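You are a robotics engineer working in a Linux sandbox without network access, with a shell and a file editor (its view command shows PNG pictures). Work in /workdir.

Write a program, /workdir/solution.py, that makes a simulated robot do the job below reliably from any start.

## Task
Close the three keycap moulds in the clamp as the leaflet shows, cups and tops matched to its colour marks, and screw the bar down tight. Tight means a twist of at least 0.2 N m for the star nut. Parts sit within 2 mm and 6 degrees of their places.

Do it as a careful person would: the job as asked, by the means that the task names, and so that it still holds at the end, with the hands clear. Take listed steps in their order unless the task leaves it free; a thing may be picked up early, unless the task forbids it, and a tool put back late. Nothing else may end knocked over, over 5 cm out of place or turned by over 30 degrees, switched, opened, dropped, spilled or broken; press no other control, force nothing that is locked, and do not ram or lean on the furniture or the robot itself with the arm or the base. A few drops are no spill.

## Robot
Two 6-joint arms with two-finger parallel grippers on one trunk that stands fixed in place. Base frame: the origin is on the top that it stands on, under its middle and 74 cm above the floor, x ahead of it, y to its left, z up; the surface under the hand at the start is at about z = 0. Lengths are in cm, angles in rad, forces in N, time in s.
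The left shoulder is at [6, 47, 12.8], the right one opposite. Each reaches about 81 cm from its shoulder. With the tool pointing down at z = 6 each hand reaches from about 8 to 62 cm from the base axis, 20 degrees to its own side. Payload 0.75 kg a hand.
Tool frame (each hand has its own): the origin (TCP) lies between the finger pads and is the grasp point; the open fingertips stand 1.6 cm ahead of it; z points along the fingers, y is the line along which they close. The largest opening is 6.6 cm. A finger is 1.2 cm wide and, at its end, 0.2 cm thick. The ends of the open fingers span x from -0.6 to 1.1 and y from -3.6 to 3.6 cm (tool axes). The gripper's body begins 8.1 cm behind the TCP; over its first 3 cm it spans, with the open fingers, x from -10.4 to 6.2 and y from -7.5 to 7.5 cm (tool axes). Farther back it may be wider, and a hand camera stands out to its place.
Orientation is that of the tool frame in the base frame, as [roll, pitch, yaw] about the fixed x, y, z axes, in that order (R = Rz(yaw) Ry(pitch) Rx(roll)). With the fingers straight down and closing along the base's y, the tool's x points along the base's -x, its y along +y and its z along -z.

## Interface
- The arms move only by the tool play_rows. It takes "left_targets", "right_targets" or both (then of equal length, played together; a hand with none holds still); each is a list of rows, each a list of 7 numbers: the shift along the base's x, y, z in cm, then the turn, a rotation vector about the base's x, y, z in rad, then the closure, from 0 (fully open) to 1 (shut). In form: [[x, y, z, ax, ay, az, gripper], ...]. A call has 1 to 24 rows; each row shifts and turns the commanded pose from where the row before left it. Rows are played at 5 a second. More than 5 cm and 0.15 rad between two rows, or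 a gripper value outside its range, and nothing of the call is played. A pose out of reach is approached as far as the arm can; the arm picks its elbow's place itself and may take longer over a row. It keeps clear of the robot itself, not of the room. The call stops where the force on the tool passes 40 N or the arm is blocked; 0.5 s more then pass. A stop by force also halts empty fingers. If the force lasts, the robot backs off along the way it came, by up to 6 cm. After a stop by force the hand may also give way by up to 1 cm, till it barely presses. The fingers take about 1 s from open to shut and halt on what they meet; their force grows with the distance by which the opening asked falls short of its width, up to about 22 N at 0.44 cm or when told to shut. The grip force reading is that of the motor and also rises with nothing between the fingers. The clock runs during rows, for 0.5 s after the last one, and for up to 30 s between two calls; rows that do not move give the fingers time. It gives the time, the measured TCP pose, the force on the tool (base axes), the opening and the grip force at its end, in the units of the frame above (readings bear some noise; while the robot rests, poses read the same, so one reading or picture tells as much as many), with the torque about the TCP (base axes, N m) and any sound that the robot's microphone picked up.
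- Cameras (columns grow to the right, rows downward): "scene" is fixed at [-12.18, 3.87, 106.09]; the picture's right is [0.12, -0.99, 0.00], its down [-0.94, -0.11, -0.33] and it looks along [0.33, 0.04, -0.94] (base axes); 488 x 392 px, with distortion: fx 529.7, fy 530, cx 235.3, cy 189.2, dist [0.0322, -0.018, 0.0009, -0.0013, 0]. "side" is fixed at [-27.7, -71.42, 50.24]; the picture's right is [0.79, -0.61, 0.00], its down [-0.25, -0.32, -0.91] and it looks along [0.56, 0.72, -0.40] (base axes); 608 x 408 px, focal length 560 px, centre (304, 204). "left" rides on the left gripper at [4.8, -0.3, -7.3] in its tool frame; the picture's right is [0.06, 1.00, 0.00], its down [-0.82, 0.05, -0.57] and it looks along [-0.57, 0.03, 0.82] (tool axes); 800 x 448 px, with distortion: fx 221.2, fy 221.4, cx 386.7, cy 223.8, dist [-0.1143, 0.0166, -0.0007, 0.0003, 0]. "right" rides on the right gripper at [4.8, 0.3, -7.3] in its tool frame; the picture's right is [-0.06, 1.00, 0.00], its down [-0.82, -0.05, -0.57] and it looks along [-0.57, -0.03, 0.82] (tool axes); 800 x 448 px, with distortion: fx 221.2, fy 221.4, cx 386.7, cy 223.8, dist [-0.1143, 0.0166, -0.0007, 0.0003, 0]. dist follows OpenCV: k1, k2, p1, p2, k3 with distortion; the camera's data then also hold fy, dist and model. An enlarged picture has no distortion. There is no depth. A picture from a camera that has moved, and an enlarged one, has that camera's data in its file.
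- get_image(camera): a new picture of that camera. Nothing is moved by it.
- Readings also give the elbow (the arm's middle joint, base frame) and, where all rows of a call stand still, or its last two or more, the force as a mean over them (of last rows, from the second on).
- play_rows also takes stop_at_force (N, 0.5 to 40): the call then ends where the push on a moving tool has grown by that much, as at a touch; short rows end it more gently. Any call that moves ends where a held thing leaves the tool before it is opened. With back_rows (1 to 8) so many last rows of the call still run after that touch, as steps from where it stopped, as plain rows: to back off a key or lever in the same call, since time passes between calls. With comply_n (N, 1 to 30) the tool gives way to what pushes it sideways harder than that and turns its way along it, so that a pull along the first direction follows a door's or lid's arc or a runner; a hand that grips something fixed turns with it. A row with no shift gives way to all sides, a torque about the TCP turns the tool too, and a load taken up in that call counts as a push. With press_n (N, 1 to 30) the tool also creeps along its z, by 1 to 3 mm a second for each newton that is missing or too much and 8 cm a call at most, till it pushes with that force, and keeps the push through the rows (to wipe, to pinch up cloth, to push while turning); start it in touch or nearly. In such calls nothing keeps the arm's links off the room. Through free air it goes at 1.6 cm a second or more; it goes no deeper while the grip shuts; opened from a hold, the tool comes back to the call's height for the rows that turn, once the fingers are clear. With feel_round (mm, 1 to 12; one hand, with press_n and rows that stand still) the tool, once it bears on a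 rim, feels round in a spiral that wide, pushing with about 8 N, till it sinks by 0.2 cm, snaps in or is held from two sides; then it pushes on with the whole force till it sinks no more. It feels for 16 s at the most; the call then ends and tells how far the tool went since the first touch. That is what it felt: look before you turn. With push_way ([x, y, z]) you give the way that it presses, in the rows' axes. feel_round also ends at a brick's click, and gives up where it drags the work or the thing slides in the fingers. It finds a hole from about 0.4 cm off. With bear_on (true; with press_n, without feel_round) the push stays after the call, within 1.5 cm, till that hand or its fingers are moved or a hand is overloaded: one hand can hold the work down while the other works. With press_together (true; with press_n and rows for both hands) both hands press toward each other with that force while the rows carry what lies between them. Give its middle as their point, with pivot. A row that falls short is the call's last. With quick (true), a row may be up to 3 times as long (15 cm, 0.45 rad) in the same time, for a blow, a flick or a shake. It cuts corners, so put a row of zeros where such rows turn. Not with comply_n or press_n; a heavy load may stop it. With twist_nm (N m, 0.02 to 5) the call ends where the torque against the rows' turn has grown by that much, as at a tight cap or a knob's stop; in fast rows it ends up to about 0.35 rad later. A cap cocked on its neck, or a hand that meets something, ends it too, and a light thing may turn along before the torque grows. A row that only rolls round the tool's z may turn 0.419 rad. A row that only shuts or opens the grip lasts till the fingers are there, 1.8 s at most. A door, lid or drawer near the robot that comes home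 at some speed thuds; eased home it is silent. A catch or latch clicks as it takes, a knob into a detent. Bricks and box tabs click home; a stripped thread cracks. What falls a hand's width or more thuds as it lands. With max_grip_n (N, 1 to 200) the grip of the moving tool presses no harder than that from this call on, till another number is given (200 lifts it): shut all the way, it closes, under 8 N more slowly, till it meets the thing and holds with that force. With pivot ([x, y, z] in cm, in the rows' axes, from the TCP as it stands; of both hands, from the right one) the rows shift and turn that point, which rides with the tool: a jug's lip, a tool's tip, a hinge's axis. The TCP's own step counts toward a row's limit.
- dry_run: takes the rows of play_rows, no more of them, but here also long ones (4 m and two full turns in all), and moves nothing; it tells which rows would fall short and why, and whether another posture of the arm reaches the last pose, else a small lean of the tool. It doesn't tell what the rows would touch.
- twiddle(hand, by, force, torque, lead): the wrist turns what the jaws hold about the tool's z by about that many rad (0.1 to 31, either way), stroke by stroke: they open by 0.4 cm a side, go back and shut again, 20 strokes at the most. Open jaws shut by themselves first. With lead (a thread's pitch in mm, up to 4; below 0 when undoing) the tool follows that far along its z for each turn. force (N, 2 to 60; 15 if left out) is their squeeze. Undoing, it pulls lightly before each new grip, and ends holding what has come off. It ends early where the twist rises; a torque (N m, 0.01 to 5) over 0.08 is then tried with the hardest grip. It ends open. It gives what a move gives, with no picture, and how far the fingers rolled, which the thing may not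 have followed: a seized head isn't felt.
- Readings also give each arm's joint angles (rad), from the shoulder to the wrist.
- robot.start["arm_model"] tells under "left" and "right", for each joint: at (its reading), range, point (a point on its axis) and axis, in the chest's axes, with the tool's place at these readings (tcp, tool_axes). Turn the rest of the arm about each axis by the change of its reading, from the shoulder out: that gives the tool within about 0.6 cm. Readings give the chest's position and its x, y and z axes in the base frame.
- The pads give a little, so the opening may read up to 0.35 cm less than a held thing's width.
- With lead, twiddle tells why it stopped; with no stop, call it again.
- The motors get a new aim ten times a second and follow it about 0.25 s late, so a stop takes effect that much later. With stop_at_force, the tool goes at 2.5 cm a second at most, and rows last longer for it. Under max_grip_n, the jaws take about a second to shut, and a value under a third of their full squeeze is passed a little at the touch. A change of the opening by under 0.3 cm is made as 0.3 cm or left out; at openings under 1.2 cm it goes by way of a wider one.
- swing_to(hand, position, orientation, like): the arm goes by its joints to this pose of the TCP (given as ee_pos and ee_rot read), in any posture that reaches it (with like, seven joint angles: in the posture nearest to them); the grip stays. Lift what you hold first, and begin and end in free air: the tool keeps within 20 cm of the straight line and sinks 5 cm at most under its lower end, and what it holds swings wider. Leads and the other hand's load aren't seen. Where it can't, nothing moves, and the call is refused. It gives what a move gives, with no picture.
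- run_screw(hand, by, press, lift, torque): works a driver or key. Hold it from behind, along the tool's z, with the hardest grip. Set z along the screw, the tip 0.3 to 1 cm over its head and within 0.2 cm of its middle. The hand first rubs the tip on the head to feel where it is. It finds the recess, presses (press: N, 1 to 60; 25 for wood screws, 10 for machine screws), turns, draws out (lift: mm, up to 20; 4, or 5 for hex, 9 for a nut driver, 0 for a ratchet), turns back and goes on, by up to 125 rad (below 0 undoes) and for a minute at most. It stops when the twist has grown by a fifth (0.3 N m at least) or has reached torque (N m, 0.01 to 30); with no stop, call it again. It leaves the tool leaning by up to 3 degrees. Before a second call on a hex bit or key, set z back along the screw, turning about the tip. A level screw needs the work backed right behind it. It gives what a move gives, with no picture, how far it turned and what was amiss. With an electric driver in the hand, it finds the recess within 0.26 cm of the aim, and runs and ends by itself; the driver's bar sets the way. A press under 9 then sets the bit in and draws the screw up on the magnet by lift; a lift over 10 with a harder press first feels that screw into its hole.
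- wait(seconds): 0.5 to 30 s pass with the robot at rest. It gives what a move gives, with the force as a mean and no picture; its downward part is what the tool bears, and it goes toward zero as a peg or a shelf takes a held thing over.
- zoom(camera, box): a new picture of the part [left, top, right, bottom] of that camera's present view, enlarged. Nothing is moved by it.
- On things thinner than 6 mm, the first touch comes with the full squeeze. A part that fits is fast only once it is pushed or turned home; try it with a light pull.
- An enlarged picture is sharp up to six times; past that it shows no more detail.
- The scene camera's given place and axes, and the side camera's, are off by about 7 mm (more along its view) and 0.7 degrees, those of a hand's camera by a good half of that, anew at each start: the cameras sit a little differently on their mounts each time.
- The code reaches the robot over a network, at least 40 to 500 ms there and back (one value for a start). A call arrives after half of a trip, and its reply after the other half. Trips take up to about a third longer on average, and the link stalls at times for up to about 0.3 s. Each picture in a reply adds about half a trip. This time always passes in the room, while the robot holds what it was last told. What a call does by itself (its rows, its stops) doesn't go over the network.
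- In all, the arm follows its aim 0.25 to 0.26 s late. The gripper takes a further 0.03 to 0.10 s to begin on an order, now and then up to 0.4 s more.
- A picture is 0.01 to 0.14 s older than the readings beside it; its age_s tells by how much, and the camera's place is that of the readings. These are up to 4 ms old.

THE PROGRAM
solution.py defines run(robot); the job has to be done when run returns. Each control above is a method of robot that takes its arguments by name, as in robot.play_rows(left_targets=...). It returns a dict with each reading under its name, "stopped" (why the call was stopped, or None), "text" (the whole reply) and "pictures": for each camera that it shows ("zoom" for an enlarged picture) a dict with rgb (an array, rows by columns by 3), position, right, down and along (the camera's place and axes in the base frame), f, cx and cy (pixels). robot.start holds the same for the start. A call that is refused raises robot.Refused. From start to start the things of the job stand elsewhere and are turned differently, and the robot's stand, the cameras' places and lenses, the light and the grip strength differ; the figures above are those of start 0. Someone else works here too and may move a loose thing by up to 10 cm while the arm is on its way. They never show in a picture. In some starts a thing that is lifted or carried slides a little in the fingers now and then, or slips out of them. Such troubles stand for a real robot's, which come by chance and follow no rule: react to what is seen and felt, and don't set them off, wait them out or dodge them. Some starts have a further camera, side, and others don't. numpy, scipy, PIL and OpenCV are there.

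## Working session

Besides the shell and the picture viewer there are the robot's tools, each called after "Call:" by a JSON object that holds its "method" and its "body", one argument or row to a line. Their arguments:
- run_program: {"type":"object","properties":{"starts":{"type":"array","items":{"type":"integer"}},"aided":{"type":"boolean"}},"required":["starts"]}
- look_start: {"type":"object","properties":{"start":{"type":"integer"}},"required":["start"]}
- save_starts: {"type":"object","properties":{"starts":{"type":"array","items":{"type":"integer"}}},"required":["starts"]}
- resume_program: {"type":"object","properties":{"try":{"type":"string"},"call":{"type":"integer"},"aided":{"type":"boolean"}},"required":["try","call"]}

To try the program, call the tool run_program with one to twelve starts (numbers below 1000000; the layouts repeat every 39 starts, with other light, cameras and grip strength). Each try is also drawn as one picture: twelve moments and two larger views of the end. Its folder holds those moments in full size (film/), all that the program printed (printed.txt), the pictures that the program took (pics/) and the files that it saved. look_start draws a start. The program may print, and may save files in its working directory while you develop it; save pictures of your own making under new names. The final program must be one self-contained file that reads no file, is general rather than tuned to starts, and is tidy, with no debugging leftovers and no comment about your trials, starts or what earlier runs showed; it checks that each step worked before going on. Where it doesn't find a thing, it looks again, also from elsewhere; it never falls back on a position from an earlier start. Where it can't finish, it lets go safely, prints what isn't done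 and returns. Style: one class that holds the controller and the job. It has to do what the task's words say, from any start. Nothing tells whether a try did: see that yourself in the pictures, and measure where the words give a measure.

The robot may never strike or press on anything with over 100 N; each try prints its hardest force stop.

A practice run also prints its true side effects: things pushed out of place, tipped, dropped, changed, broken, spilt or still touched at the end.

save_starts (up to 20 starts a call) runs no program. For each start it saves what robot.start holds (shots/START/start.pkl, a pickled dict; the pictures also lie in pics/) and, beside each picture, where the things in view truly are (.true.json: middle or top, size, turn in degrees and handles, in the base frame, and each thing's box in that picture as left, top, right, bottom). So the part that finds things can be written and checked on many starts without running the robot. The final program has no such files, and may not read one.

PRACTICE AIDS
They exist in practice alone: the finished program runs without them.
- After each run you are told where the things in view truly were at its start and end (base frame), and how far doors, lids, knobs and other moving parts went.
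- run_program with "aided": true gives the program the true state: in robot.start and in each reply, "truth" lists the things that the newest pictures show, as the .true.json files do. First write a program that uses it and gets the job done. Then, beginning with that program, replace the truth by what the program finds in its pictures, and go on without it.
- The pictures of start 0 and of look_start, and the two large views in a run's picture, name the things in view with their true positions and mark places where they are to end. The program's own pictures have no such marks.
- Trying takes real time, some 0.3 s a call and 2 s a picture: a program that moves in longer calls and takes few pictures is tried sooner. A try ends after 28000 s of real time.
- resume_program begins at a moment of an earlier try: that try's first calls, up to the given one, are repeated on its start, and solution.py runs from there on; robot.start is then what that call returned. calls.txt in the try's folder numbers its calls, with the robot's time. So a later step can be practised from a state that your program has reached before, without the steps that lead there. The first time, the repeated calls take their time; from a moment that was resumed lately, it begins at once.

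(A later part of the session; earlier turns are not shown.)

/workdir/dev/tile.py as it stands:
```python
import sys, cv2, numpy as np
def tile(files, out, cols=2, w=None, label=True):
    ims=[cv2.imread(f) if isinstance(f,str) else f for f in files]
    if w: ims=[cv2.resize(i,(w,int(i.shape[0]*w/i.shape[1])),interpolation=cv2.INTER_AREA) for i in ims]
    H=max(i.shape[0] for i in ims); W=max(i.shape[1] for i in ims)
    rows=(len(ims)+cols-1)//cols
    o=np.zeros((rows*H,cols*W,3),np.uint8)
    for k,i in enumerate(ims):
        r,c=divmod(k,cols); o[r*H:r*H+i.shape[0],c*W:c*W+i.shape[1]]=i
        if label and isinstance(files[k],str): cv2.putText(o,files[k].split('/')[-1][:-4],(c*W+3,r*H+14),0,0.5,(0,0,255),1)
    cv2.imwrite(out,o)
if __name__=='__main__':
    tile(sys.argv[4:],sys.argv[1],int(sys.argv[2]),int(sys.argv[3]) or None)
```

```bash
cd /workdir/runs; for s in 0 1 2 3; do echo "== $s"; grep -E "anchor|leaflet|MISHAP|PLAN|SEATED|SCREW|stopped" 030_start$s/log.txt | grep -v -E "PLAN.*False\)|SEATED (cup|core|top)" | cut -c1-170 | head -32; done
```

```text
== 0
[15 t=12] leaflet 0.7560156315710304 [40.971 21.417]
[18 t=32] anchor left [-2.713 -1.524  0.   ] [ 0.     0.     0.079 -0.003  0.038  0.039]
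[24 t=48] anchor right [ 0.076  0.709 -0.   ] [ 0.     0.    -0.117 -0.023  0.012 -0.001]
[558 t=824] PLAN core 7.274149509569289 ('right', 0.5, True)
[816 t=1210] SEATED bar
[856 t=1274] SEATED nut
[908 t=1353] SEATED nut
[908 t=1353] SCREW left 2.6 -2.6
[962 t=1464] SCREW right 2.6 -2.6
[1048 t=1637] MISHAP the clamp is not where it was
[1061 t=1649] leaflet 0.7753591576060499 [37.64  20.711]
== 1
[15 t=11] leaflet 0.8144722511376976 [41.037 33.188]
[18 t=26] MISHAP the clamp is not where it was
[30 t=34] leaflet 0.8132834954076101 [41.038 33.187]
[33 t=43] MISHAP the clamp is not where it was
[44 t=49] leaflet 0.8128089204059222 [41.04  33.187]
[47 t=58] MISHAP the clamp is not where it was
[58 t=64] leaflet 0.814243072911335 [41.037 33.187]
[61 t=73] anchor left [1.915 0.414 0.009] [ 0.     0.     0.185 -0.078 -0.012  0.101]
[66 t=85] anchor right [-1.62  -1.243 -0.009] [ 0.     0.     0.02  -0.008 -0.01  -0.025]
[291 t=355] PLAN core 3.336638219448584 ('left', 0.35, True)
[440 t=544] PLAN top 1.44578233224732 ('right', 0, True)
[562 t=695] SEATED bar
[604 t=745] SEATED nut
[604 t=745] PLAN nut 2.6607908965161657 ('right', 0.35, True)
[697 t=865] stopped stopped in row 24 (right hand): the force on the tool passed its limit at 40 N (the readings are from after the stop); the commanded pose is now the m
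[697 t=865] MISHAP the right hand was stopped on its way: stopped in row 24 (right hand): the force on the tool passed its limit at 40 N (the readings are from after the 
[707 t=882] stopped stopped in row 2 (right hand): the force on the tool passed its limit at 48 N (the readings are from after the stop); the commanded pose is now the me
[713 t=889] stopped stopped in row 3 (right hand): the force on the tool passed its limit at 44 N (the readings are from after the stop); the commanded pose is now the me
[716 t=892] stopped stopped in row 3 (right hand): the force on the tool passed its limit at 48 N (the readings are from after the stop); the commanded pose is now the me
[722 t=898] stopped stopped in row 3 (right hand): the force on the tool passed its limit at 44 N (the readings are from after the stop); the commanded pose is now the me
[724 t=900] stopped stopped in row 3 (right hand): the force on the tool passed its limit at 46 N (the readings are from after the stop); the commanded pose is now the me
[730 t=907] stopped stopped in row 3 (right hand): the force on the tool passed its limit at 46 N (the readings are from after the stop); the commanded pose is now the me
[732 t=909] stopped stopped in row 3 (right hand): the force on the tool passed its limit at 43 N (the readings are from after the stop); the commanded pose is now the me
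[740 t=918] stopped stopped in row 2 (right hand): the force on the tool passed its limit at 45 N (the readings are from after the stop); the commanded pose is now the me
[742 t=920] stopped stopped in row 3 (right hand): the force on the tool passed its limit at 48 N (the readings are from after the stop); the commanded pose is now the me
[748 t=926] stopped stopped in row 2 (right hand): the force on the tool passed its limit at 48 N (the readings are from after the stop); the commanded pose is now the me
[750 t=934] stopped stopped in row 1 (right hand): the force on the tool passed its limit at 42 N (the readings are from after the stop); the commanded pose is now the me
[750 t=934] MISHAP the right hand was stopped on its way: stopped in row 1 (right hand): the force on the tool passed its limit at 42 N (the readings are from after the s
[759 t=948] MISHAP the clamp is not where it was
[770 t=955] leaflet 0.731421405807949 [39.447 31.609]
[816 t=1049] MISHAP the nut is not in the right hand
[828 t=1057] leaflet 0.728016183660508 [39.427 31.509]
== 2
[15 t=12] leaflet 0.7379756242563645 [39.691 13.346]
[18 t=31] anchor left [1.093 0.948 0.   ] [ 0.     0.     0.254 -0.007  0.002  0.097]
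[23 t=45] MISHAP the clamp is not where it was
[34 t=52] leaflet 0.7403831924560043 [40.754 14.302]
[37 t=64] MISHAP the clamp is not where it was
[49 t=72] leaflet 0.7380836019789445 [40.755 14.302]
[52 t=84] MISHAP the clamp is not where it was
[64 t=93] leaflet 0.7396858484330254 [40.754 14.301]
[67 t=105] MISHAP the clamp is not where it was
[79 t=113] leaflet 0.73906780910028 [40.756 14.301]
[82 t=125] MISHAP the clamp is not where it was
[94 t=134] leaflet 0.740883080383185 [40.751 14.301]
[97 t=146] anchor right [-0.24  -0.479 -0.001] [ 0.     0.    -0.06  -0.001  0.029 -0.103]
[480 t=693] PLAN top 5.224017538743871 ('right', -0.35, True)
[821 t=1148] SEATED bar
[861 t=1204] SEATED nut
[910 t=1274] SEATED nut
[910 t=1274] SCREW left 2.6 -2.6
[972 t=1388] SCREW right 2.6 -2.6
[1059 t=1549] stopped stopped in row 14 (right hand): the torque grew by the amount asked; the commanded pose is now the measured one 2.42 [-1.3   2.8   0.3   0.28 -0.17 
[1061 t=1553] SCREW left 2.6 -2.6
[1082 t=1591] MISHAP the clamp is not where it was
[1095 t=1601] leaflet 0.8055872889431361 [40.533 13.914]
== 3
[18 t=11] leaflet 0.7464064072873798 [40.855 13.81 ]
[21 t=26] anchor left [ 0.363  0.821 -0.   ] [ 0.     0.    -0.023 -0.029 -0.03  -0.027]
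[26 t=38] anchor right [-0.913 -0.492  0.   ] [ 0.     0.    -0.169 -0.027  0.025  0.08 ]
[107 t=137] PLAN cup 1.4469147144963597 ('left', 0, True)
[281 t=349] PLAN core 3.945274247829575 ('right', 0.35, True)
[671 t=788] SEATED bar
[713 t=834] SEATED nut
[756 t=885] SEATED nut
[756 t=885] SCREW left 2.6 -2.6
[808 t=973] SCREW right 2.6 -2.6
[904 t=1126] stopped stopped in row 3 (right hand): the torque grew by the amount asked; the commanded pose is now the measured one 2.66 [ 0.1  -0.9   0.6   0.13 -0.05 -0
[906 t=1129] SCREW left 2.6 -2.6
[920 t=1155] stopped stopped in row 9 (left hand): the torque grew by the amount asked; the commanded pose is now the measured one 2.59 [ 0.3   0.8   1.4  -0.06 -0.01 -0.
```

```bash
cd /workdir/runs && for s in 0 1 2 3; do echo "== $s"; grep -E "on clamp" 030_start$s/log.txt | sed -E 's/^\[([0-9]+) t=[0-9]+\] #([0-9]+) on clamp ([a-z]+) .* (q=[0-9.]+ n=[0-9]+).* REL/\1 \3 \4/' | tr -s ' ' | paste - - ; done
```

```text
== 0
366 cup q=0.81 n=552 [-0.06 -0.03 0.03 -0.34 0.29 0.02]	428 cup q=0.79 n=542 [-0. 0.04 0.04 -0.07 -0.16 0.04]
474 cup q=0.81 n=550 [-0.03 -0.02 0. 0.08 0.03 -0.05]	516 core q=0.87 n=228 [-0.01 0.01 0.03 -0.55 0. 0.05]
558 core q=0.88 n=234 [ 0.03 -0.01 -0.02 0.16 0.06 -0.02]	631 core q=0.86 n=228 [ 0. -0.01 0.05 0.19 0.29 0.12]
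668 top q=0.86 n=243 [-0.03 0.04 -0.07 -0.42 0.34 0.25]	712 top q=0.81 n=249 [ 0. 0.03 -0.09 -0.55 -0.5 -0.17]
758 top q=0.93 n=200 [-0.07 0.02 -0.12 -0.08 0.68 0.07]	816 bar q=0.87 n=74 [ 0. -0.01 0.13 -0.07 0.71 -0.25]
856 nut q=0.81 n=191 [ 0.09 -0.01 -0.02 0.09 0.62 -0. ]	908 nut q=0.81 n=192 [ 0.02 -0.06 -0.1 -0.12 -0.3 0. ]
== 1
123 cup q=0.78 n=528 [-0.04 0.03 0.01 -0.16 0.07 0. ]	167 cup q=0.79 n=528 [-0.01 -0.03 -0. -0.01 0.13 -0.02]
202 cup q=0.78 n=530 [ 0.01 0. 0. -0.15 -0.21 0.31]	248 core q=0.87 n=193 [-0.02 0.03 0.05 0.1 -0.32 0.63]
291 core q=0.86 n=193 [-0.03 -0.01 0.02 -0.02 -0.04 0.37]	360 core q=0.85 n=197 [-0.02 0.07 0.05 0.02 0.29 0.61]
398 top q=0.73 n=251 [ 0.04 -0.02 -0.08 0.79 2.09 -0.02]	440 top q=0.93 n=242 [-0.01 0.1 -0.07 0.22 -0.76 0.21]
517 top q=0.84 n=242 [-0.04 0.05 -0.06 0.27 -0.83 0.92]	562 bar q=0.87 n=72 [-0.12 -0.02 -0.03 0. -0.28 0.2 ]
604 nut q=0.81 n=192 [ 0.02 -0.07 -0.02 0.51 -0.09 -0. ]	
== 2
144 cup q=0.77 n=566 [-0. -0.02 0.03 0.09 0. 0.02]	214 cup q=0.79 n=528 [ 0.02 -0.01 -0.01 -0.11 0.13 0.01]
254 cup q=0.77 n=543 [ 0.05 -0.02 0.01 -0.25 -0.17 0.23]	305 core q=0.88 n=228 [ 0.05 -0.01 0.05 -0.18 0.08 -0.12]
349 core q=0.89 n=210 [-0.03 -0.07 0.05 0.49 -0.13 0.12]	396 core q=0.87 n=229 [ 0.02 0.02 0.04 -0.02 0.2 -0.27]
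438 top q=0.77 n=251 [-0.03 0. -0.05 -0.62 2.09 -0.13]	480 top q=0.83 n=227 [ 0.05 0.03 -0.1 0.33 0.37 -0.23]
569 top q=0.86 n=240 [-0.02 0.07 -0.06 -0.12 0.53 0.09]	821 bar q=0.91 n=72 [ 0.05 -0.02 0.25 -0.45 0.22 -0.01]
861 nut q=0.82 n=192 [ 0.06 0. -0.06 0.09 -0.06 -0. ]	910 nut q=0.82 n=193 [ 0.03 -0.08 -0.1 0.22 0.33 -0. ]
== 3
69 cup q=0.74 n=562 [ 0.02 0.04 0. -0.06 0.02 0.02]	107 cup q=0.78 n=575 [-0.03 -0.02 -0. 0.07 -0.17 0.03]
188 cup q=0.75 n=543 [ 0.03 -0.04 -0.05 -0.25 0.02 0.03]	236 core q=0.83 n=230 [-0.02 -0.02 0.01 0.05 -0.08 0.16]
281 core q=0.75 n=222 [-0.04 0.07 0.06 0.41 -0.03 0. ]	363 core q=0.82 n=234 [ 0.07 -0.02 0.11 -0.06 0.36 0.04]
409 top q=0.82 n=252 [-0.03 0.05 -0.07 0.46 1.91 0.17]	453 top q=0.74 n=252 [-0.04 -0.04 -0.02 -0.31 1.5 -0.07]
490 top q=0.82 n=245 [ 0.03 0.02 -0.11 -0.1 0.04 0.17]	600 bar q=0.92 n=70 [ 0.43 0.05 0.66 -0.06 -0.12 0.35]
603 bar q=0.89 n=68 [ 0.45 -0.01 0.62 -0.14 1.76 0.15]	606 bar q=0.88 n=70 [ 0.57 0.04 0.61 -0.15 0.15 0.31]
671 bar q=0.87 n=75 [-0.13 0.04 0.15 -0.18 1.54 -0.19]	713 nut q=0.79 n=191 [ 0.07 0.06 -0.02 -0.47 0.67 0. ]
756 nut q=0.81 n=192 [-0.04 -0.07 -0.12 -0.29 -0.04 0. ]	
```

```bash
cd /workdir/runs && sed -n '18,110p' 030_start0/log.txt | cut -c1-190 | sed -E 's/ +/ /g' | grep -v " hold " | head -75
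```

```text
[18 t=32] #3 sight clamp [22.06 0.46 -0.01 -0.07 -0.02 97.08] q=0.87 n=1190 [0.09 0.1 0.29 0.24 0.17 0.05] [ 5.51 -0.011 0.003] [0. 0.]
[18 t=32] anchor left [-2.713 -1.524 0. ] [ 0. 0. 0.079 -0.003 0.038 0.039]
[24 t=48] #4 sight clamp [21.79 1.51 0.17 1.61 -0.16 97.14] q=0.78 n=1262 [0.12 0.11 0.32 0.26 0.24 0.08] [ 5.229 0.015 -0.041] [0. 0.]
[24 t=48] #5 sight clamp [22.1 1.18 0. 0.05 0.01 97.08] q=0.77 n=1262 [0.12 0.11 0.32 0.26 0.24 0.08] [ 5.229 0.015 -0.041] [0. 0.]
[24 t=48] anchor right [ 0.076 0.709 -0. ] [ 0. 0. -0.117 -0.023 0.012 -0.001]
[24 t=48] PLAN cup 0.0926639808688019 ('left', 0, False)
[33 t=70] #6 sight cup [14.35 19.2 0.05 -0.14 0.33 65.82] q=0.81 n=562 [0.18 0.18 0.34 0.38 0.53 0.24] [ 4.948 -0.352 0.213] [-0.381 0.22 ]
[39 t=78] #7 sight cup [14.36 19.27 0.01 0.14 0.01 65.8 ] q=0.79 n=582 [0.1 0.1 0.15 0.23 0.31 0.15] [ 4.899 -0.36 0.214] [-0.381 0.22 ]
[46 t=88] at grip [ 0.5 -0.9 2.7 -0.3 0.1 -0.4] [ 0.6 -0.1 1.4 0.01 0.01 -0.07]
[47 t=90] gap 3.3 19.9
[52 t=98] #10 sight clamp [21.98 1.08 -0.01 -0.45 -0.45 97.15] q=0.67 n=316 [0.12 0.12 0.24 0.27 1.09 0.09] [ 4.874 -0.162 0.105] [0. 0.]
[56 t=103] #12 sight clamp [21.92 1.09 -0.04 -0.04 0.01 97.14] q=0.57 n=217 [0.07 0.13 0.24 0.33 0.39 0.12] [ 4.735 -0.143 0.101] [0. 0.]
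[58 t=106] hovering 0 [ 0.3 0.6 -10.7 -0. 0.1 -0.3] [ 2. -7.6 -1.9 0.05 0.01 0.05] 0.5
[59 t=108] lower [ 0.7 -0.8 -6.5 -0.2 -0.1 -0.3] [-1.9 3.4 1.1 -0.1 -0.05 0.06]
[60 t=109] lower [ 0.6 -0.5 -5.8 -0.2 -0.1 -0.2] [-1.6 1.1 4.7 0.24 0.11 0.02]
[61 t=110] lower [ 0.5 -0.4 -5.8 -0.1 -0.1 -0.2] [-1.6 0.8 11.7 0.41 0.38 0.01]
[65 t=114] #14 sight clamp [21.92 1.07 -0.01 -0.03 0. 97.14] q=0.61 n=209 [0.07 0.12 0.23 0.31 0.39 0.11] [ 4.791 -0.148 0.158] [0. 0.]
[68 t=119] hovering 0 [ 0.3 0.1 -8.9 0.1 -0.2 0.2] [-1.4 6.6 -0.4 0. 0.09 -0.07] 0.5
[69 t=120] lower [ 0.7 2.1 -6.5 0.4 0.2 -0.2] [ 0.5 -1. 2.3 0.04 0.09 -0.07]
[70 t=121] lower [ 0.8 2.2 -6.3 0.5 0.2 0.3] [ 0. 0. 3.2 0.02 -0.03 0.06]
[71 t=123] lower [ 0.8 2.2 -6.2 0.5 0.2 0.3] [ 0.4 -2.5 7.9 0.31 0.1 -0.07]
[74 t=125] #16 sight clamp [21.94 1.07 0.02 -0.04 0. 97.13] q=0.57 n=217 [0.07 0.11 0.23 0.31 0.39 0.11] [ 4.751 -0.154 0.133] [0. 0.]
[80 t=134] hovering 0 [ 0.1 0.3 -9.3 -0.1 -0. -0.1] [-0.4 -0.4 -4. 0. -0.1 -0.11] 0.5
[81 t=135] lower [-0.6 2.6 -6. 0.6 0.1 -0. ] [-1.1 1.9 3.1 0.04 0. 0.06]
[82 t=137] lower [-0.6 2.6 -6. 0.6 0.1 -0. ] [ 0.2 -2.6 4.9 0.21 0.07 0.07]
[83 t=138] lower [-0.6 2.7 -6.1 0.6 0.1 -0. ] [ 1.4 -4.8 9.2 0.36 0.17 0.03]
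[86 t=141] #18 sight clamp [21.92 1.05 -0.01 -0.02 0. 97.14] q=0.58 n=224 [0.07 0.11 0.23 0.31 0.39 0.11] [ 4.572 -0.139 0.085] [0. 0.]
[92 t=149] hovering 0 [ -0.2 0.2 -11.3 0. -0. 0.1] [ 0.2 1.6 1. 0.04 0.05 -0.07] 0.5
[93 t=151] lower [ 0.9 -0. -8. -0. 0.1 0.1] [-0.2 1.7 1.4 -0.07 -0.08 -0.06]
[94 t=152] lower [ 0.9 0.4 -5.9 0.1 0.1 0.2] [ 0.9 -3.2 6. 0.23 0.12 0.01]
[95 t=153] lower [ 0.9 0.6 -5.8 0.1 0.1 0.2] [ 0.3 -2.3 10.1 0.4 0.17 0. ]
[99 t=157] #20 sight clamp [21.92 1.06 0.01 -0.01 -0.02 97.13] q=0.62 n=217 [0.07 0.12 0.23 0.31 0.39 0.11] [ 4.569 -0.143 0.099] [0. 0.]
[103 t=163] hovering 0 [-0.2 0.3 -9.3 0.1 0.1 0.2] [-0.9 2.2 -0.3 -0.04 -0.07 0.03] 0.5
[104 t=165] lower [-0. 0.4 -6.4 0.4 0.1 0.2] [ 0.4 -1.9 1.6 0.07 0. -0.07]
[105 t=166] lower [-0. 0.3 -6.1 0.4 0. 0.2] [-0.3 -1.4 8.3 0.29 0.14 -0.07]
[113 t=181] lower [ 0. -0.2 -4.8 -0.8 -0.1 0.1] [-0.1 -1.6 -0.2 0.03 -0.04 -0.04]
[114 t=182] lower [ 0.1 0.1 -1.2 -0.6 0. -0. ] [ 0.2 -2.3 2.3 0.06 -0.07 0.02]
[115 t=183] lower [ 0. 0.1 -0. -0.3 -0.1 0.1] [-0.9 -0.2 11.8 0.13 0.2 -0.01]
[118 t=188] PLAN cup 0.1475863833780358 ('left', 0, False)
[123 t=198] #22 sight cup [13.96 20.01 0.02 -0.04 0.04 -0.45] q=0.80 n=558 [0.15 0.2 0.33 0.58 0.33 0.23] [ 4.932 -0.382 0.239] [-0.381 0.22 ]
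[128 t=205] #23 sight cup [13.98 20.02 -0.03 0.13 0.12 -0.45] q=0.77 n=595 [0.09 0.11 0.14 0.35 0.2 0.15] [ 4.867 -0.41 0.245] [-0.381 0.22 ]
[133 t=213] at grip [ 0.4 -0.8 0.2 -0.1 -0.1 0.1] [-0.5 -1.6 3. 0.07 -0.01 -0.01]
[134 t=215] gap 3.28 20.0
[139 t=223] #26 sight clamp [21.89 1.07 -0.04 -0.34 -0.13 97.14] q=0.66 n=277 [0.14 0.11 0.25 0.26 1.19 0.1 ] [ 4.698 -0.159 0.11 ] [0. 0.]
[143 t=228] #28 sight clamp [21.89 1.07 -0. -0.02 0.01 97.12] q=0.64 n=209 [0.07 0.12 0.24 0.32 0.39 0.12] [ 4.611 -0.139 0.088] [0. 0.]
[147 t=234] hovering 0 [ 0.2 -0.4 -9.3 -0.1 0.1 0.1] [-1.4 5.9 0.1 0.03 0.01 0.06] 0.9
[148 t=236] lower [-0.3 0.8 -6.6 0.2 0.1 0.2] [-0.5 2.9 3.2 0.11 0.02 0.02]
[149 t=237] lower [-0.2 0.8 -6.7 0.3 0.1 0.3] [ 0.7 -1.8 12.6 0.5 0.22 -0.04]
[153 t=241] #30 sight clamp [21.88 1.12 0.04 -0.02 0.01 97.11] q=0.55 n=222 [0.07 0.13 0.23 0.32 0.39 0.12] [ 4.659 -0.13 0.078] [0. 0.]
[159 t=250] hovering 0 [ 0.1 0.7 -10.1 0. -0.1 0.2] [ 2.2 -7.2 -1.5 0.03 0.05 -0.08] 0.9
[160 t=251] lower [-0.3 1. -6.7 0.4 0.1 0. ] [-2.7 4.6 1.3 -0.02 -0.03 -0.03]
[161 t=252] lower [-0.4 0.9 -6.7 0.4 0.1 -0.1] [-0.6 2.6 7.6 0.26 0.09 0. ]
[162 t=253] lower [-0.4 1.1 -6.7 0.4 0.1 -0.1] [-0.8 2.3 9.4 0.32 0.17 -0.09]
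[166 t=257] #32 sight clamp [21.89 1.08 0.03 -0. -0.02 97.12] q=0.62 n=216 [0.07 0.12 0.23 0.31 0.39 0.11] [ 4.618 -0.141 0.094] [0. 0.]
[170 t=263] hovering 0 [ -0.3 0.3 -10.1 -0.1 0. -0.2] [ 0.2 -4.8 -1.3 0.05 0. 0.07] 0.9
[171 t=265] lower [-0.3 1.3 -6.6 0.3 0.1 0.2] [ 0.1 -1.2 2. 0.1 0.02 0.02]
[172 t=266] lower [-0.3 1.3 -6.6 0.3 0.1 0.2] [ 0.2 -0.7 4.1 0.11 0.02 -0.09]
[173 t=267] lower [-0.3 1.3 -6.6 0.4 0.1 0.2] [ 1.4 -4.2 9.2 0.34 0.18 -0.1 ]
[176 t=270] #34 sight clamp [21.89 1.12 0. -0. -0.01 97.13] q=0.50 n=233 [0.07 0.13 0.24 0.32 0.39 0.12] [ 4.525 -0.162 0.138] [0. 0.]
[181 t=277] hovering 0 [ 0.1 0.3 -8.8 -0.1 0.1 -0.2] [ 2.4 -6.8 -1.4 -0.08 0.01 0.07] 0.9
[182 t=279] lower [ 0.5 0.8 -6.5 -0. -0.1 -0. ] [-1.1 3. 5.2 0.25 0.08 0. ]
[183 t=280] lower [ 0.5 1. -6.5 0. -0.1 -0. ] [-1.6 0.9 10.5 0.48 0.23 0. ]
[186 t=283] #36 sight clamp [21.92 1.1 0.04 -0.01 -0.02 97.11] q=0.56 n=219 [0.07 0.13 0.23 0.32 0.39 0.12] [ 4.695 -0.141 0.112] [0. 0.]
[191 t=290] hovering 0 [ 0.6 -0.3 -9.6 -0.2 -0.1 0.2] [ 0.3 -3.8 -2.6 0.1 0.02 -0.01] 0.9
[192 t=291] lower [-0.3 1.3 -7.8 0.6 0.3 0.2] [ 0.1 -1.4 1.4 0.09 0.05 -0.03]
[193 t=292] lower [-0.5 0.8 -6.9 0.5 0.2 -0.1] [ 0.2 0.9 1.7 -0.05 -0.04 -0.13]
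[194 t=294] lower [-0.5 0.8 -6.8 0.6 0.1 -0.1] [-1. -0.8 6.5 0.21 0.07 0.03]
[195 t=295] lower [-0.5 1. -6.8 0.6 0.1 0.1] [-0.6 2.6 7.7 0.15 0.11 0.06]
[196 t=296] lower [-0.5 1. -6.8 0.6 0.1 0.1] [-0.4 2.8 12.4 0.38 0.24 -0.06]
[206 t=314] lower [-0.4 -0.5 -5.1 -0.5 -0.6 -0.6] [-0.4 -0.4 1.4 0.06 0.01 -0.05]
[207 t=315] lower [-0.2 -0.7 -0.9 -0.4 -0.2 -0.6] [ 0.2 -1.6 1.6 0.05 0.09 -0.05]
[208 t=316] lower [-0.5 0.3 -0.8 -0.3 -0.1 0.3] [-0.8 2.4 13.7 0.11 0.27 -0.09]
[211 t=321] PLAN cup 0.14727436644688235 ('left', 0, False)
[214 t=324] #38 sight cup [14.08 20.17 0.02 0.04 0.12 0.58] q=0.79 n=558 [0.15 0.21 0.33 0.6 0.33 0.24] [ 4.949 -0.381 0.235] [-0.381 0.22 ]
[219 t=330] #39 sight cup [14.08 20.16 0. 0.11 0.17 0.58] q=0.77 n=590 [0.09 0.12 0.15 0.36 0.2 0.16] [ 4.857 -0.4 0.241] [-0.381 0.22 ]
```

```bash
cd /workdir && ls runs/030_start0/ov | sed -n '8,16p'; rm -f dev/t.png; python3 dev/tile.py dev/t.png 2 800 runs/030_start0/ov/009* runs/030_start0/ov/010*jpg runs/030_start0/ov/011*jpg runs/030_start0/ov/012*jpg; grep -E "#(8|9|11|13) " runs/030_start0/log.txt | sed -E 's/ +/ /g'; grep -n -B12 "^\[366" runs/030_start0/log.txt | sed -E 's/ +/ /g' | cut -c1-150 | head -20
```

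```text
008_hold_cup.jpg
009_hold_cup.jpg
010_sight_clamp.jpg
011_hold_cup.jpg
012_sight_clamp.jpg
012_sight_clamp.pkl
013_hold_cup.jpg
014_sight_clamp.jpg
015_hold_cup.jpg
[49 t=92] #8 hold cup [14.31 19.19 3.1 -0.13 0.03 66.46] q=0.79 n=580 [0.09 0.09 0.12 0.2 0.25 0.17] [-0. -0.5 0.2 -0.2 0.1 -0.4]
[52 t=98] #9 hold cup [22.21 1.11 4.14 -0.65 -0.09 97.16] q=0.85 n=580 [0.12 0.11 0.15 0.21 0.33 0.22] [ 0. 0. -0. -0. 0. -0.]
[56 t=103] #11 hold cup [22.01 1.08 2.02 0.11 -0.06 97.36] q=0.87 n=580 [0.11 0.11 0.15 0.21 0.33 0.21] [ 0. -0. -0. 0.1 0. 0. ]
[65 t=114] #13 hold cup [22. 1.12 2.18 -1. 0.65 97.47] q=0.86 n=580 [0.11 0.11 0.15 0.21 0.32 0.22] [ 0. -0. 0. 0. 0.1 -0. ]
163-[347 t=508] lower [ 0.2 0.1 -6. 0.2 0. -0.2] [-1. 1.6 2.4 -0.05 -0.01 0.03]
164-[348 t=509] lower [ 0.1 0.1 -6. 0.2 0. -0.2] [-1.1 -0.3 7.2 0.22 0.09 0.05]
165-[349 t=511] lower [ 0.1 0.2 -6. 0.2 0. -0.2] [-0.1 0.9 9.5 0.38 0.18 0.05]
166-[353 t=515] #61 hold cup [ 21.83 1.1 2.05 -0.63 -0.77 -82.89] q=0.86 n=561 [0.12 0.11 0.16 0.21 0.34 0.21] [ 0.1 -0. -0. 0. 0.1 0. ]
167-[353 t=515] #62 sight clamp [21.96 0.59 0.03 -0.05 0.07 97.16] q=0.69 n=223 [0.08 0.11 0.21 0.23 0.38 0.13] [ 4.879 -0.332 0.175] [0. 0.]
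168-[355 t=518] hovering 0 [ -0.4 -0.4 -10.3 0.1 -0. 0. ] [ 1.4 -3.9 -3.1 0.05 -0.03 0.05] 1.8
169-[356 t=520] lower [-0.7 0.4 -7.6 0.3 0.2 0. ] [ 0.3 1.5 2.1 -0.06 -0.05 -0.04]
170-[357 t=521] lower [-0.8 0.9 -4.8 0.2 0.2 0.1] [ 0.7 -0.8 2.2 0.1 -0.01 -0.08]
171-[358 t=522] lower [ 0.3 0.4 -3.2 0.2 0.1 0.2] [ 1.3 -1. 2.2 0.07 -0.01 -0.07]
172-[359 t=523] lower [ 0.4 0.3 -1. 0.3 0.2 0.2] [ 2.1 -0.6 1.9 0.07 0. -0.09]
173-[360 t=525] lower [0.6 0.4 0.3 0.3 0.1 0.2] [-0.7 -0.8 6.6 0.31 0.11 -0.06]
174-[361 t=526] lower [0.6 0.5 0.3 0.3 0.1 0.2] [ 0.1 0.1 9.6 0.37 0.16 -0.1 ]
175:[366 t=532] #63 sight clamp [21.96 0.54 -0.05 0.35 -0.01 97.11] q=0.90 n=223 [0.07 0.09 0.2 0.26 0.52 0.11] [ 5.109 -0.004 0.015] [0. 0.]
176:[366 t=532] #64 on clamp cup [ 21.95 0.57 0.83 -0.07 0.48 -82.87] q=0.81 n=552 [0.16 0.2 0.26 0.36 0.45 0.21] REL [-0.06 -0.03 0.03 -0.34 0.29 0.0
177:[366 t=532] SEATED cup
178:[366 t=532] checkpoint cup366
179:[366 t=532] PLAN cup 0.23702979018489742 ('left', 0, False)
```

View /workdir/dev/t.png

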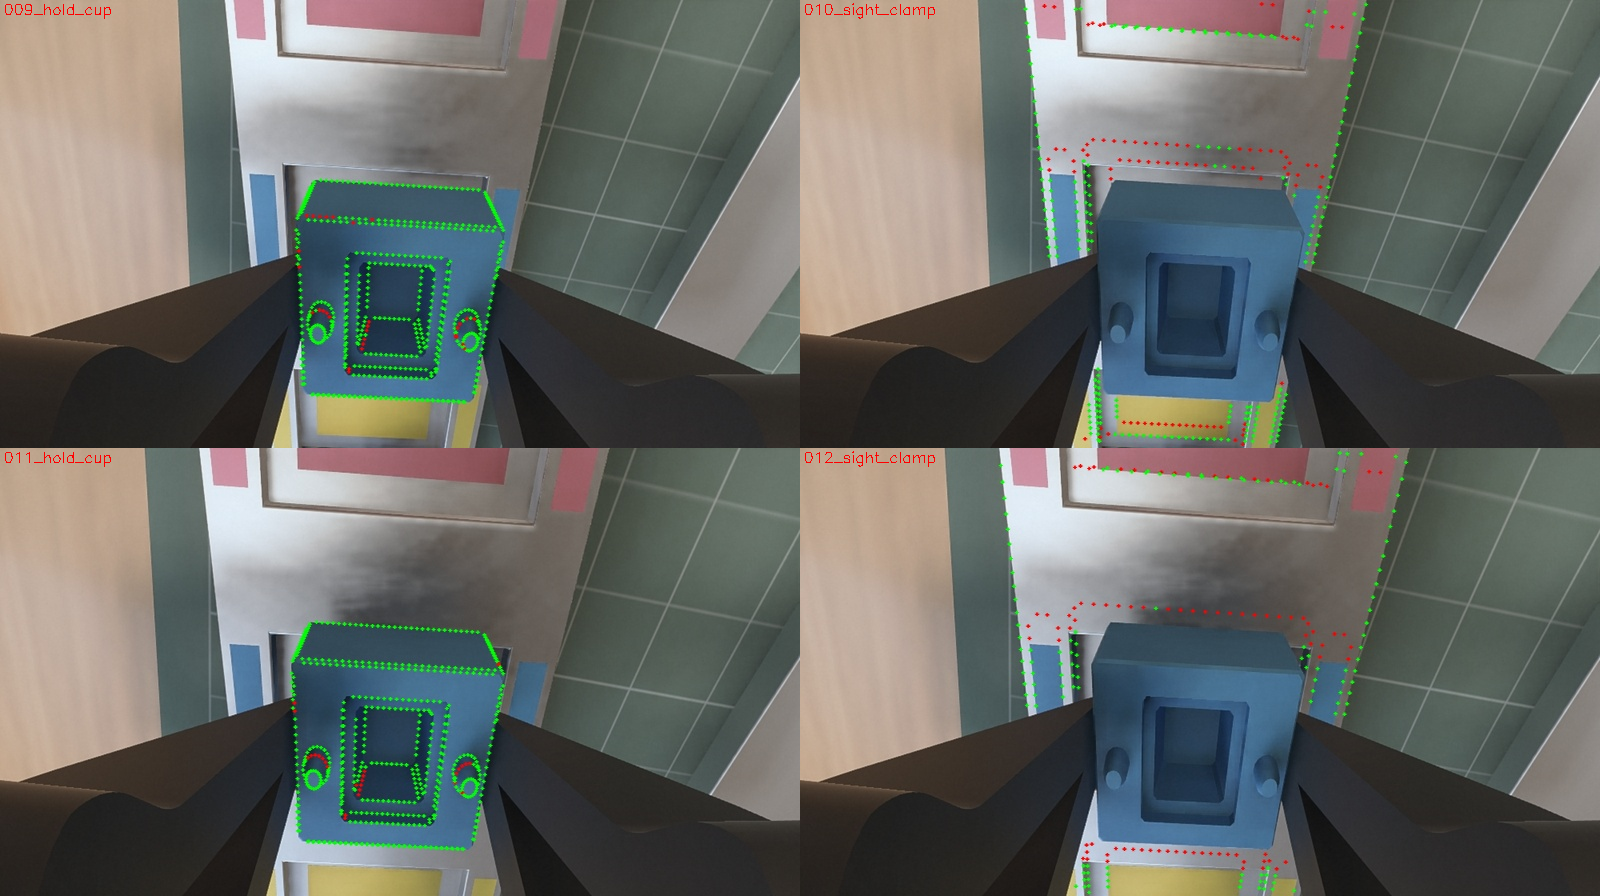

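```bash
cd /workdir/runs && sed -n '/^\[604/,/^\[716/p' 030_start1/log.txt | cut -c1-170 | sed -E 's/ +/ /g' | grep -v -E "lower|stopped st" | tail -32; grep -E "^ *69[5-8]" 030_start1/calls.txt | cut -c1-200
```

```text
[630 t=785] #136 hold nut [11.93 -6.02 2.08 -0.43 0.6 29.74] q=0.84 n=189 [0.16 0.16 0.28 0.82 0.81 0.5 ] [-0. -0.1 -0. 0.3 -0.2 0.2]
[640 t=797] PLAN nut 0.24163789560727422 ('right', 0, False)
[644 t=801] #137 sight nut [12. -6. -0.1 -0.28 0.15 29.97] q=0.83 n=200 [0.3 0.26 0.82 1.05 1.03 1.06] [ 4.216 0.031 -0.024] [0. 0.]
[649 t=806] #138 sight nut [12.06 -5.98 0.03 0.06 0.12 29.93] q=0.83 n=196 [0.17 0.15 0.29 0.6 0.55 0.56] [ 4.147 0.029 -0.008] [0. 0.]
[653 t=811] at grip [ 0.4 0.7 0.9 0.4 0.1 -0.4] [ 0.5 -0.7 1.5 -0.01 0.01 0. ]
[654 t=812] gap 2.68 30.1
[656 t=814] #139 hold nut [11.89 -6.1 3.17 -0.02 0.16 29.73] q=0.85 n=187 [0.15 0.13 0.22 0.53 0.45 0.49] [ 0. -1.5 -0.2 0.1 -0.1 0.2]
[660 t=821] #140 hold nut [ 24.62 -2.79 8.57 0.29 0.36 138.88] q=0.85 n=187 [0.23 0.32 0.43 0.79 1.05 0.93] [-0.2 0. 0.3 -0.1 0.1 0. ]
[660 t=821] #141 sight clamp [24.73 4.94 -1.66 1.12 -1.27 80.35] q=0.71 n=164 [0.67 0.28 2.39 0.94 1.93 0.33] [ 4.794 0.055 -0.069] [0. 0.]
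[664 t=826] #142 hold nut [ 23.2 -5.44 8.9 -0.94 -1.21 138.35] q=0.81 n=187 [0.17 0.26 0.32 0.62 0.77 0.7 ] [ 0.3 -0.1 -0.4 0.4 0.1 0.1]
[664 t=826] #143 sight clamp [24.78 4.7 -0.04 0.02 0.01 80.43] q=0.51 n=125 [0.42 0.31 1. 0.37 0.39 0.25] [ 4.656 0.052 -0.06 ] [0. 0.]
[674 t=837] hovering 0 [ 0.4 -0.7 -11.8 0.1 0.1 0.1] [ 0.6 3.2 2.2 -0.1 0.03 0.01] 16.8
[685 t=848] #144 hold nut [ 22.99 -5.61 9.33 -3.8 -7.83 136.3 ] q=0.82 n=166 [0.17 0.23 0.24 0.55 0.78 0.67] [ 0.6 -0.2 -17.4 3.8 -4.3 2. ]
[685 t=848] #145 sight clamp [24.88 4.91 0.29 -0.07 0.05 80.3 ] q=0.63 n=100 [0.39 0.36 1.02 0.37 0.39 0.23] [ 4.556 0.05 -0.057] [0. 0.]
[688 t=852] hovering 0 [ -0.2 -4.3 -22.3 -1.3 0.4 -0.2] [-3. -5.3 30.8 -0.32 -0.14 -0.09] 16.8
[691 t=854] #146 hold nut [ 23.22 -4.71 8.57 -8.06 11.06 135.52] q=0.82 n=140 [0.19 0.29 0.34 0.54 0.88 0.87] [ 0.8 -0.3 -2.5 4.5 11.1 1.5]
[691 t=854] #147 sight clamp [24.81 4.95 0.05 0. 0.2 80.28] q=0.64 n=133 [0.36 0.29 0.98 0.36 0.29 0.21] [ 4.625 0.053 -0.068] [0. 0.]
[691 t=854] hovering 0 [ -1.4 -3.6 -23.7 10.2 2.7 -0. ] [-1.3 -1.4 31.1 -0.28 -0.14 -0.08] 16.8
[693 t=856] #148 hold nut [ 23.25 -4.67 8.51 -8.54 10.78 135.17] q=0.83 n=140 [0.19 0.29 0.34 0.53 0.85 0.86] [-0. -0.1 -0. 0.2 0.1 0.1]
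[693 t=856] #149 sight clamp [24.83 4.96 -0. -0.03 0.12 80.36] q=0.65 n=133 [0.37 0.26 0.97 0.32 0.28 0.22] [ 4.615 0.067 -0.07 ] [0. 0.]
[693 t=856] hovering 0 [ -1.2 -3.9 -23.3 10.2 3.1 -0. ] [-1.8 -1.5 25.1 -0.3 -0.13 -0.15] 16.8
[695 t=857] #150 hold nut [ 23.27 -4.63 8.48 -8.62 10.57 135.17] q=0.84 n=140 [0.19 0.28 0.33 0.52 0.84 0.84] [ 0. 0. -0. 0. 0.1 -0. ]
[695 t=857] #151 sight clamp [24.83 4.98 -0.02 -0.1 0.04 80.38] q=0.64 n=139 [0.35 0.26 0.96 0.32 0.26 0.22] [ 4.627 0.064 -0.07 ] [0. 0.]
[695 t=857] hovering 0 [ -1.5 -4.2 -23.2 10.1 3.2 0. ] [-1.9 -1.1 26. -0.3 -0.1 -0.09] 16.8
[697 t=865] MISHAP the right hand was stopped on its way: stopped in row 24 (right hand): the force on the tool passed its limit at 40 N (the readings are from after the 
[702 t=876] #152 hold nut [ 23.67 -3.13 10.74 -12.87 3.73 136.02] q=0.83 n=138 [0.27 0.38 0.42 0.69 1.08 1.08] [-0.2 -0.1 -0.2 0.5 -2.4 -0.1]
[702 t=876] #153 sight clamp [24.64 4.8 -1.25 0.45 0.53 80.31] q=0.70 n=194 [0.25 0.25 1.14 0.54 0.54 0.16] [ 4.303 0.042 -0.022] [0. 0.]
[706 t=881] #154 hold nut [ 23.3 -4.77 9.83 1.98 1.36 136.68] q=0.86 n=143 [0.2 0.36 0.3 0.59 0.88 1.05] [ 0. 0.1 -0.6 -1.6 2.8 0. ]
[706 t=881] #155 sight clamp [24.46 4.87 0.09 0.06 0.06 80.31] q=0.33 n=266 [0.26 0.54 0.87 0.31 0.31 0.15] [ 4.451 0.043 -0.049] [0. 0.]
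[707 t=882] hovering 0 [ -2.5 -5.2 -37. -0.2 -1.3 0.1] [-0.8 -2.6 4.2 -0.05 -0.13 -0.03] 29.2
[714 t=889] #156 hold nut [ 23.23 -5.05 10. -1.85 10.01 138.18] q=0.81 n=135 [0.21 0.41 0.34 0.56 0.87 1.16] [-0.3 -0.2 -2.6 0.3 7. -0.9]
[714 t=889] #157 sight clamp [24.46 5.01 0.13 -0.01 0.07 80.35] q=0.36 n=247 [0.24 0.51 0.74 0.28 0.3 0.14] [ 4.232 0.042 -0.047] [0. 0.]
695 857.3 s zoom
696 858.7 s play_rows
697 865.3 s play_rows
698 867.3 s play_rows
```

```bash
cd /workdir/runs && for s in 2 3; do echo == $s; sed -n '/SCREW/,$p' 030_start$s/log.txt | grep -v -E "checkpoint|leaflet|shut" | sed -E 's/ +/ /g; s/ t=[0-9]+//; s/#[0-9]+ sight clamp \[ ?([-0-9.]+ [-0-9.]+) [-0-9.]+ [-0-9.]+ [-0-9.]+ ([-0-9.]+) ?\] (q=[0-9.]+).*/C \1 \2 \3/; s/#[0-9]+ nut nut .*(q=[0-9.]+).*REL \[ ?([-0-9.]+ [-0-9.]+ [-0-9.]+).*/N \1 \2/; s/spun (-?[0-9]\.[0-9])[0-9]*/S \1/' | tr '\n' ' ' | sed -E 's/(\[[0-9]+\]) (C|SCREW|MIS|stopped)/\n\1 \2/g' | cut -c1-200 | tail -28; done
```

```text
== 2

[910] SCREW left 2.6 -2.6 
[915] C 24.69 -0.23 90.27 q=0.97 [915] N q=0.79 0.11 0.03 -0.09 
[918] C 24.78 -0.15 90.29 q=0.96 [918] N q=0.78 0.12 0.03 -0.07 [926] S -2.5 2.69 [ 1.4 -4.3 -0.4 -0.12 0.05 0.11] [-0.064 0. 0.008] 
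[929] C 24.79 -0.12 90.57 q=0.97 [929] N q=0.80 0.1 0.02 -0.13 [937] S -2.5 2.65 [-3.6 4. 0.9 0.31 -0.06 0.12] [-0.004 -0.003 -0.076] 
[940] C 24.8 -0.13 90.6 q=0.97 [940] N q=0.80 0.1 0.01 -0.21 [948] S -2.5 2.6 [-0.8 0.7 -3.7 -0.06 -0.08 0.08] [-0.133 -0.07 0.038] 
[951] C 24.71 -0.1 91.08 q=0.98 [951] N q=0.79 0.1 0.01 -0.3 [959] S -2.5 2.6 [-4.1 5. 2.7 -0.06 0.3 0.12] [ 0.014 -0.014 0.043] 
[962] C 24.69 -0.07 91.11 q=0.98 [962] N q=0.81 0.1 -0. -0.37 [968] S -2.5 2.62 [-3.7 4.1 -4.8 -0.11 0.06 0.14] [-0.016 -0.027 0.069] 
[971] C 24.7 -0.05 91.24 q=0.97 [971] N q=0.79 0.09 -0.01 -0.46 
[972] SCREW right 2.6 -2.6 
[980] C 24.73 -0.3 91.89 q=0.79 [980] N q=0.84 -0.08 0.11 -0.13 
[983] C 24.78 -0.28 91.86 q=0.76 [983] N q=0.84 -0.08 0.11 -0.14 [988] S -2.5 2.69 [0. 0. 3. 0.11 0.01 0.08] [ 0.067 -0.062 -0.151] 
[991] C 24.74 -0.31 91.82 q=0.95 [991] N q=0.79 -0.08 0.11 -0.19 [999] S -2.5 2.67 [ 1.3 -1.4 -0.8 -0.07 -0.01 0.09] [-0.156 -0.109 -0.032] 
[1002] C 24.63 -0.36 91.14 q=0.89 [1002] N q=0.82 -0.07 0.1 -0.27 [1010] S -2.5 2.62 [-0.1 3.3 -0.1 -0.2 0.28 0.11] [-0.194 -0.15 0.086] 
[1013] C 24.43 -0.51 90.31 q=0.94 [1013] N q=0.81 -0.04 0.1 -0.35 [1018] S -2.5 2.6 [ 0.8 1.3 6.8 -0.21 0.24 0.11] [ 0.113 0.026 -0.03 ] 
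[1021] C 24.45 -0.51 90.34 q=0.95 [1021] N q=0.81 -0.04 0.11 -0.42 [1027] S -2.5 2.6 [-0.1 -1. 5. 0. 0.1 0.13] [ 0.082 0.033 -0.135] 
[1030] C 24.46 -0.52 90.29 q=0.95 [1030] N q=0.82 -0.04 0.11 -0.5 [1037] S -2.5 2.62 [-0.4 0.1 4.3 -0.2 0.15 0.14] [-0.122 -0.096 -0.12 ] 
[1040] C 24.35 -0.52 89.75 q=0.93 [1040] N q=0.83 0.01 0.1 -0.57 [1048] S -2.5 2.65 [-0.9 -3.7 5.5 0.08 0.08 0.08] [-0.151 -0.327 -0.333] 
[1051] C 24.25 -0.7 88.82 q=0.81 [1051] N q=0.82 0.01 0.09 -0.64 
[1059] stopped stopped in row 14 (right hand): the torque grew by the amount asked; the commanded pose is now the measured one 2.42 [-1.3 2.8 0.3 0.28 -0.17 -0.26] [1059] S -1.9 2.42 [-1.3 2.8 0.3 0.2
[1061] SCREW left 2.6 -2.6 
[1068] C 24.08 -0.48 88.05 q=0.98 [1068] N q=0.83 0.09 -0.01 -0.49 
[1071] C 24.13 -0.46 88.08 q=0.88 [1071] N q=0.79 0.09 0. -0.47 [1079] S -2.5 2.6 [-0.4 1.6 -0.1 -0.27 -0.03 0.14] [-0.03 0.02 -0.311] 
[1082] C 23.49 -1. 88.62 q=0.31 
[1082] MISHAP the clamp is not where it was [1170] END 
== 3

[756] SCREW left 2.6 -2.6 
[761] C 26.41 -3.01 88.6 q=0.97 [761] N q=0.83 0.05 0.06 -0.06 
[764] C 26.28 -2.96 88.5 q=0.98 [764] N q=0.84 0.05 0.06 -0.05 [770] S -2.6 2.66 [-0.5 0.1 2.6 -0.17 0.12 0.13] [-0.075 -0.021 -0.148] 
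[773] C 26.27 -2.97 88.37 q=0.97 [773] N q=0.83 0.06 0.05 -0.09 [781] S -2.5 2.63 [ 1.5 -3. -0.6 -0.03 0.03 0.11] [-0.047 -0.02 0.261] 
[784] C 26.26 -2.97 88.42 q=0.97 [784] N q=0.82 0.07 0.03 -0.18 [787] S -2.5 2.59 [-0.7 1.5 0.9 -0.05 0.19 0.12] [-0.004 -0.051 -0.145] 
[790] C 26.25 -2.91 88.41 q=0.96 [790] N q=0.82 0.06 0.01 -0.26 [797] S -2.5 2.59 [-3.6 8.7 0.4 -0.28 0.03 0.1 ] [-0.008 -0.081 -0.093] 
[800] C 26.23 -2.9 88.41 q=0.96 [800] N q=0.81 0.05 0. -0.34 [804] S -2.5 2.63 [-0.5 -1.1 2.4 -0.22 0.22 0.1 ] [-0.056 -0.04 -0.142] 
[807] C 26.23 -2.93 88.42 q=0.95 [807] N q=0.82 0.06 -0. -0.44 
[808] SCREW right 2.6 -2.6 
[817] C 25.81 -3.53 88.51 q=0.81 [817] N q=0.78 -0.21 0.09 0.29 
[819] C 26.28 -3.44 88.52 q=0.88 [819] N q=0.80 -0.24 0.13 0.24 [827] S -2.5 2.7 [ 4.1 5.9 0.8 0.07 -0.22 0.12] [-0.016 0.03 -0.018] 
[830] C 26.28 -3.43 88.33 q=0.90 [830] N q=0.76 -0.24 0.13 0.15 [838] S -2.5 2.7 [ 2.6 3.3 0.7 -0.11 -0.18 0.16] [0.067 0.072 0.099] 
[841] C 26.27 -3.46 88.29 q=0.93 [841] N q=0.77 -0.26 0.17 -0.3 [849] S -2.5 2.63 [ 0.9 0.9 0. 0.02 -0.15 0.05] [ 0.003 -0.109 0.235] 
[852] C 26.3 -3.45 87.9 q=0.82 [852] N q=0.78 -0.26 0.23 -0.53 [860] S -2.5 2.63 [ 0.6 2. -0.3 -0.06 -0.1 0.08] [-0.284 0.029 0.157] 
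[863] C 26.09 -3.41 86.74 q=0.83 [863] N q=0.76 -0.25 0.23 -0.64 [869] S -2.5 2.63 [ 1.2 3.2 -0.5 0.01 -0.23 0.13] [-0.183 0.015 0.09 ] 
[872] C 25.99 -3.37 85.97 q=0.85 [872] N q=0.76 -0.31 0.27 -0.8 [877] S -2.5 2.63 [ 0.8 1. -1.1 0.03 -0.25 0.14] [-0.141 0.104 0.06 ] 
[880] C 25.87 -3.33 85.21 q=0.83 [880] N q=0.78 -0.36 0.28 -0.92 [884] S -2.5 2.63 [ 0.5 1.8 1. 0.01 -0.16 0.09] [ 0.128 -0.049 0.06 ] 
[887] C 25.84 -3.29 84.93 q=0.78 [887] N q=0.76 -0.38 0.3 -1.07 [893] S -2.5 2.7 [ 2.4 2. 1.5 0.12 -0.38 0.31] [ 0.012 -0.103 0.055] 
[896] C 25.78 -3.33 84.58 q=0.82 [896] N q=0.79 -0.34 0.34 -1.13 
[904] stopped stopped in row 3 (right hand): the torque grew by the amount asked; the commanded pose is now the measured one 2.66 [ 0.1 -0.9 0.6 0.13 -0.05 -0.36] [904] S 2.0 2.66 [ 0.1 -0.9 0.6 0.13 
[906] SCREW left 2.6 -2.6 
[913] C 25.59 -2.82 84.96 q=0.95 [913] N q=0.84 0.06 0.02 -0.46 
[916] C 25.58 -2.85 84.93 q=0.94 [916] N q=0.80 0.06 0.03 -0.46 
[920] stopped stopped in row 9 (left hand): the torque grew by the amount asked; the commanded pose is now the measured one 2.59 [ 0.3 0.8 1.4 -0.06 -0.01 -0.27] [920] S -0.1 2.59 [ 0.3 0.8 1.4 -0.06 
```

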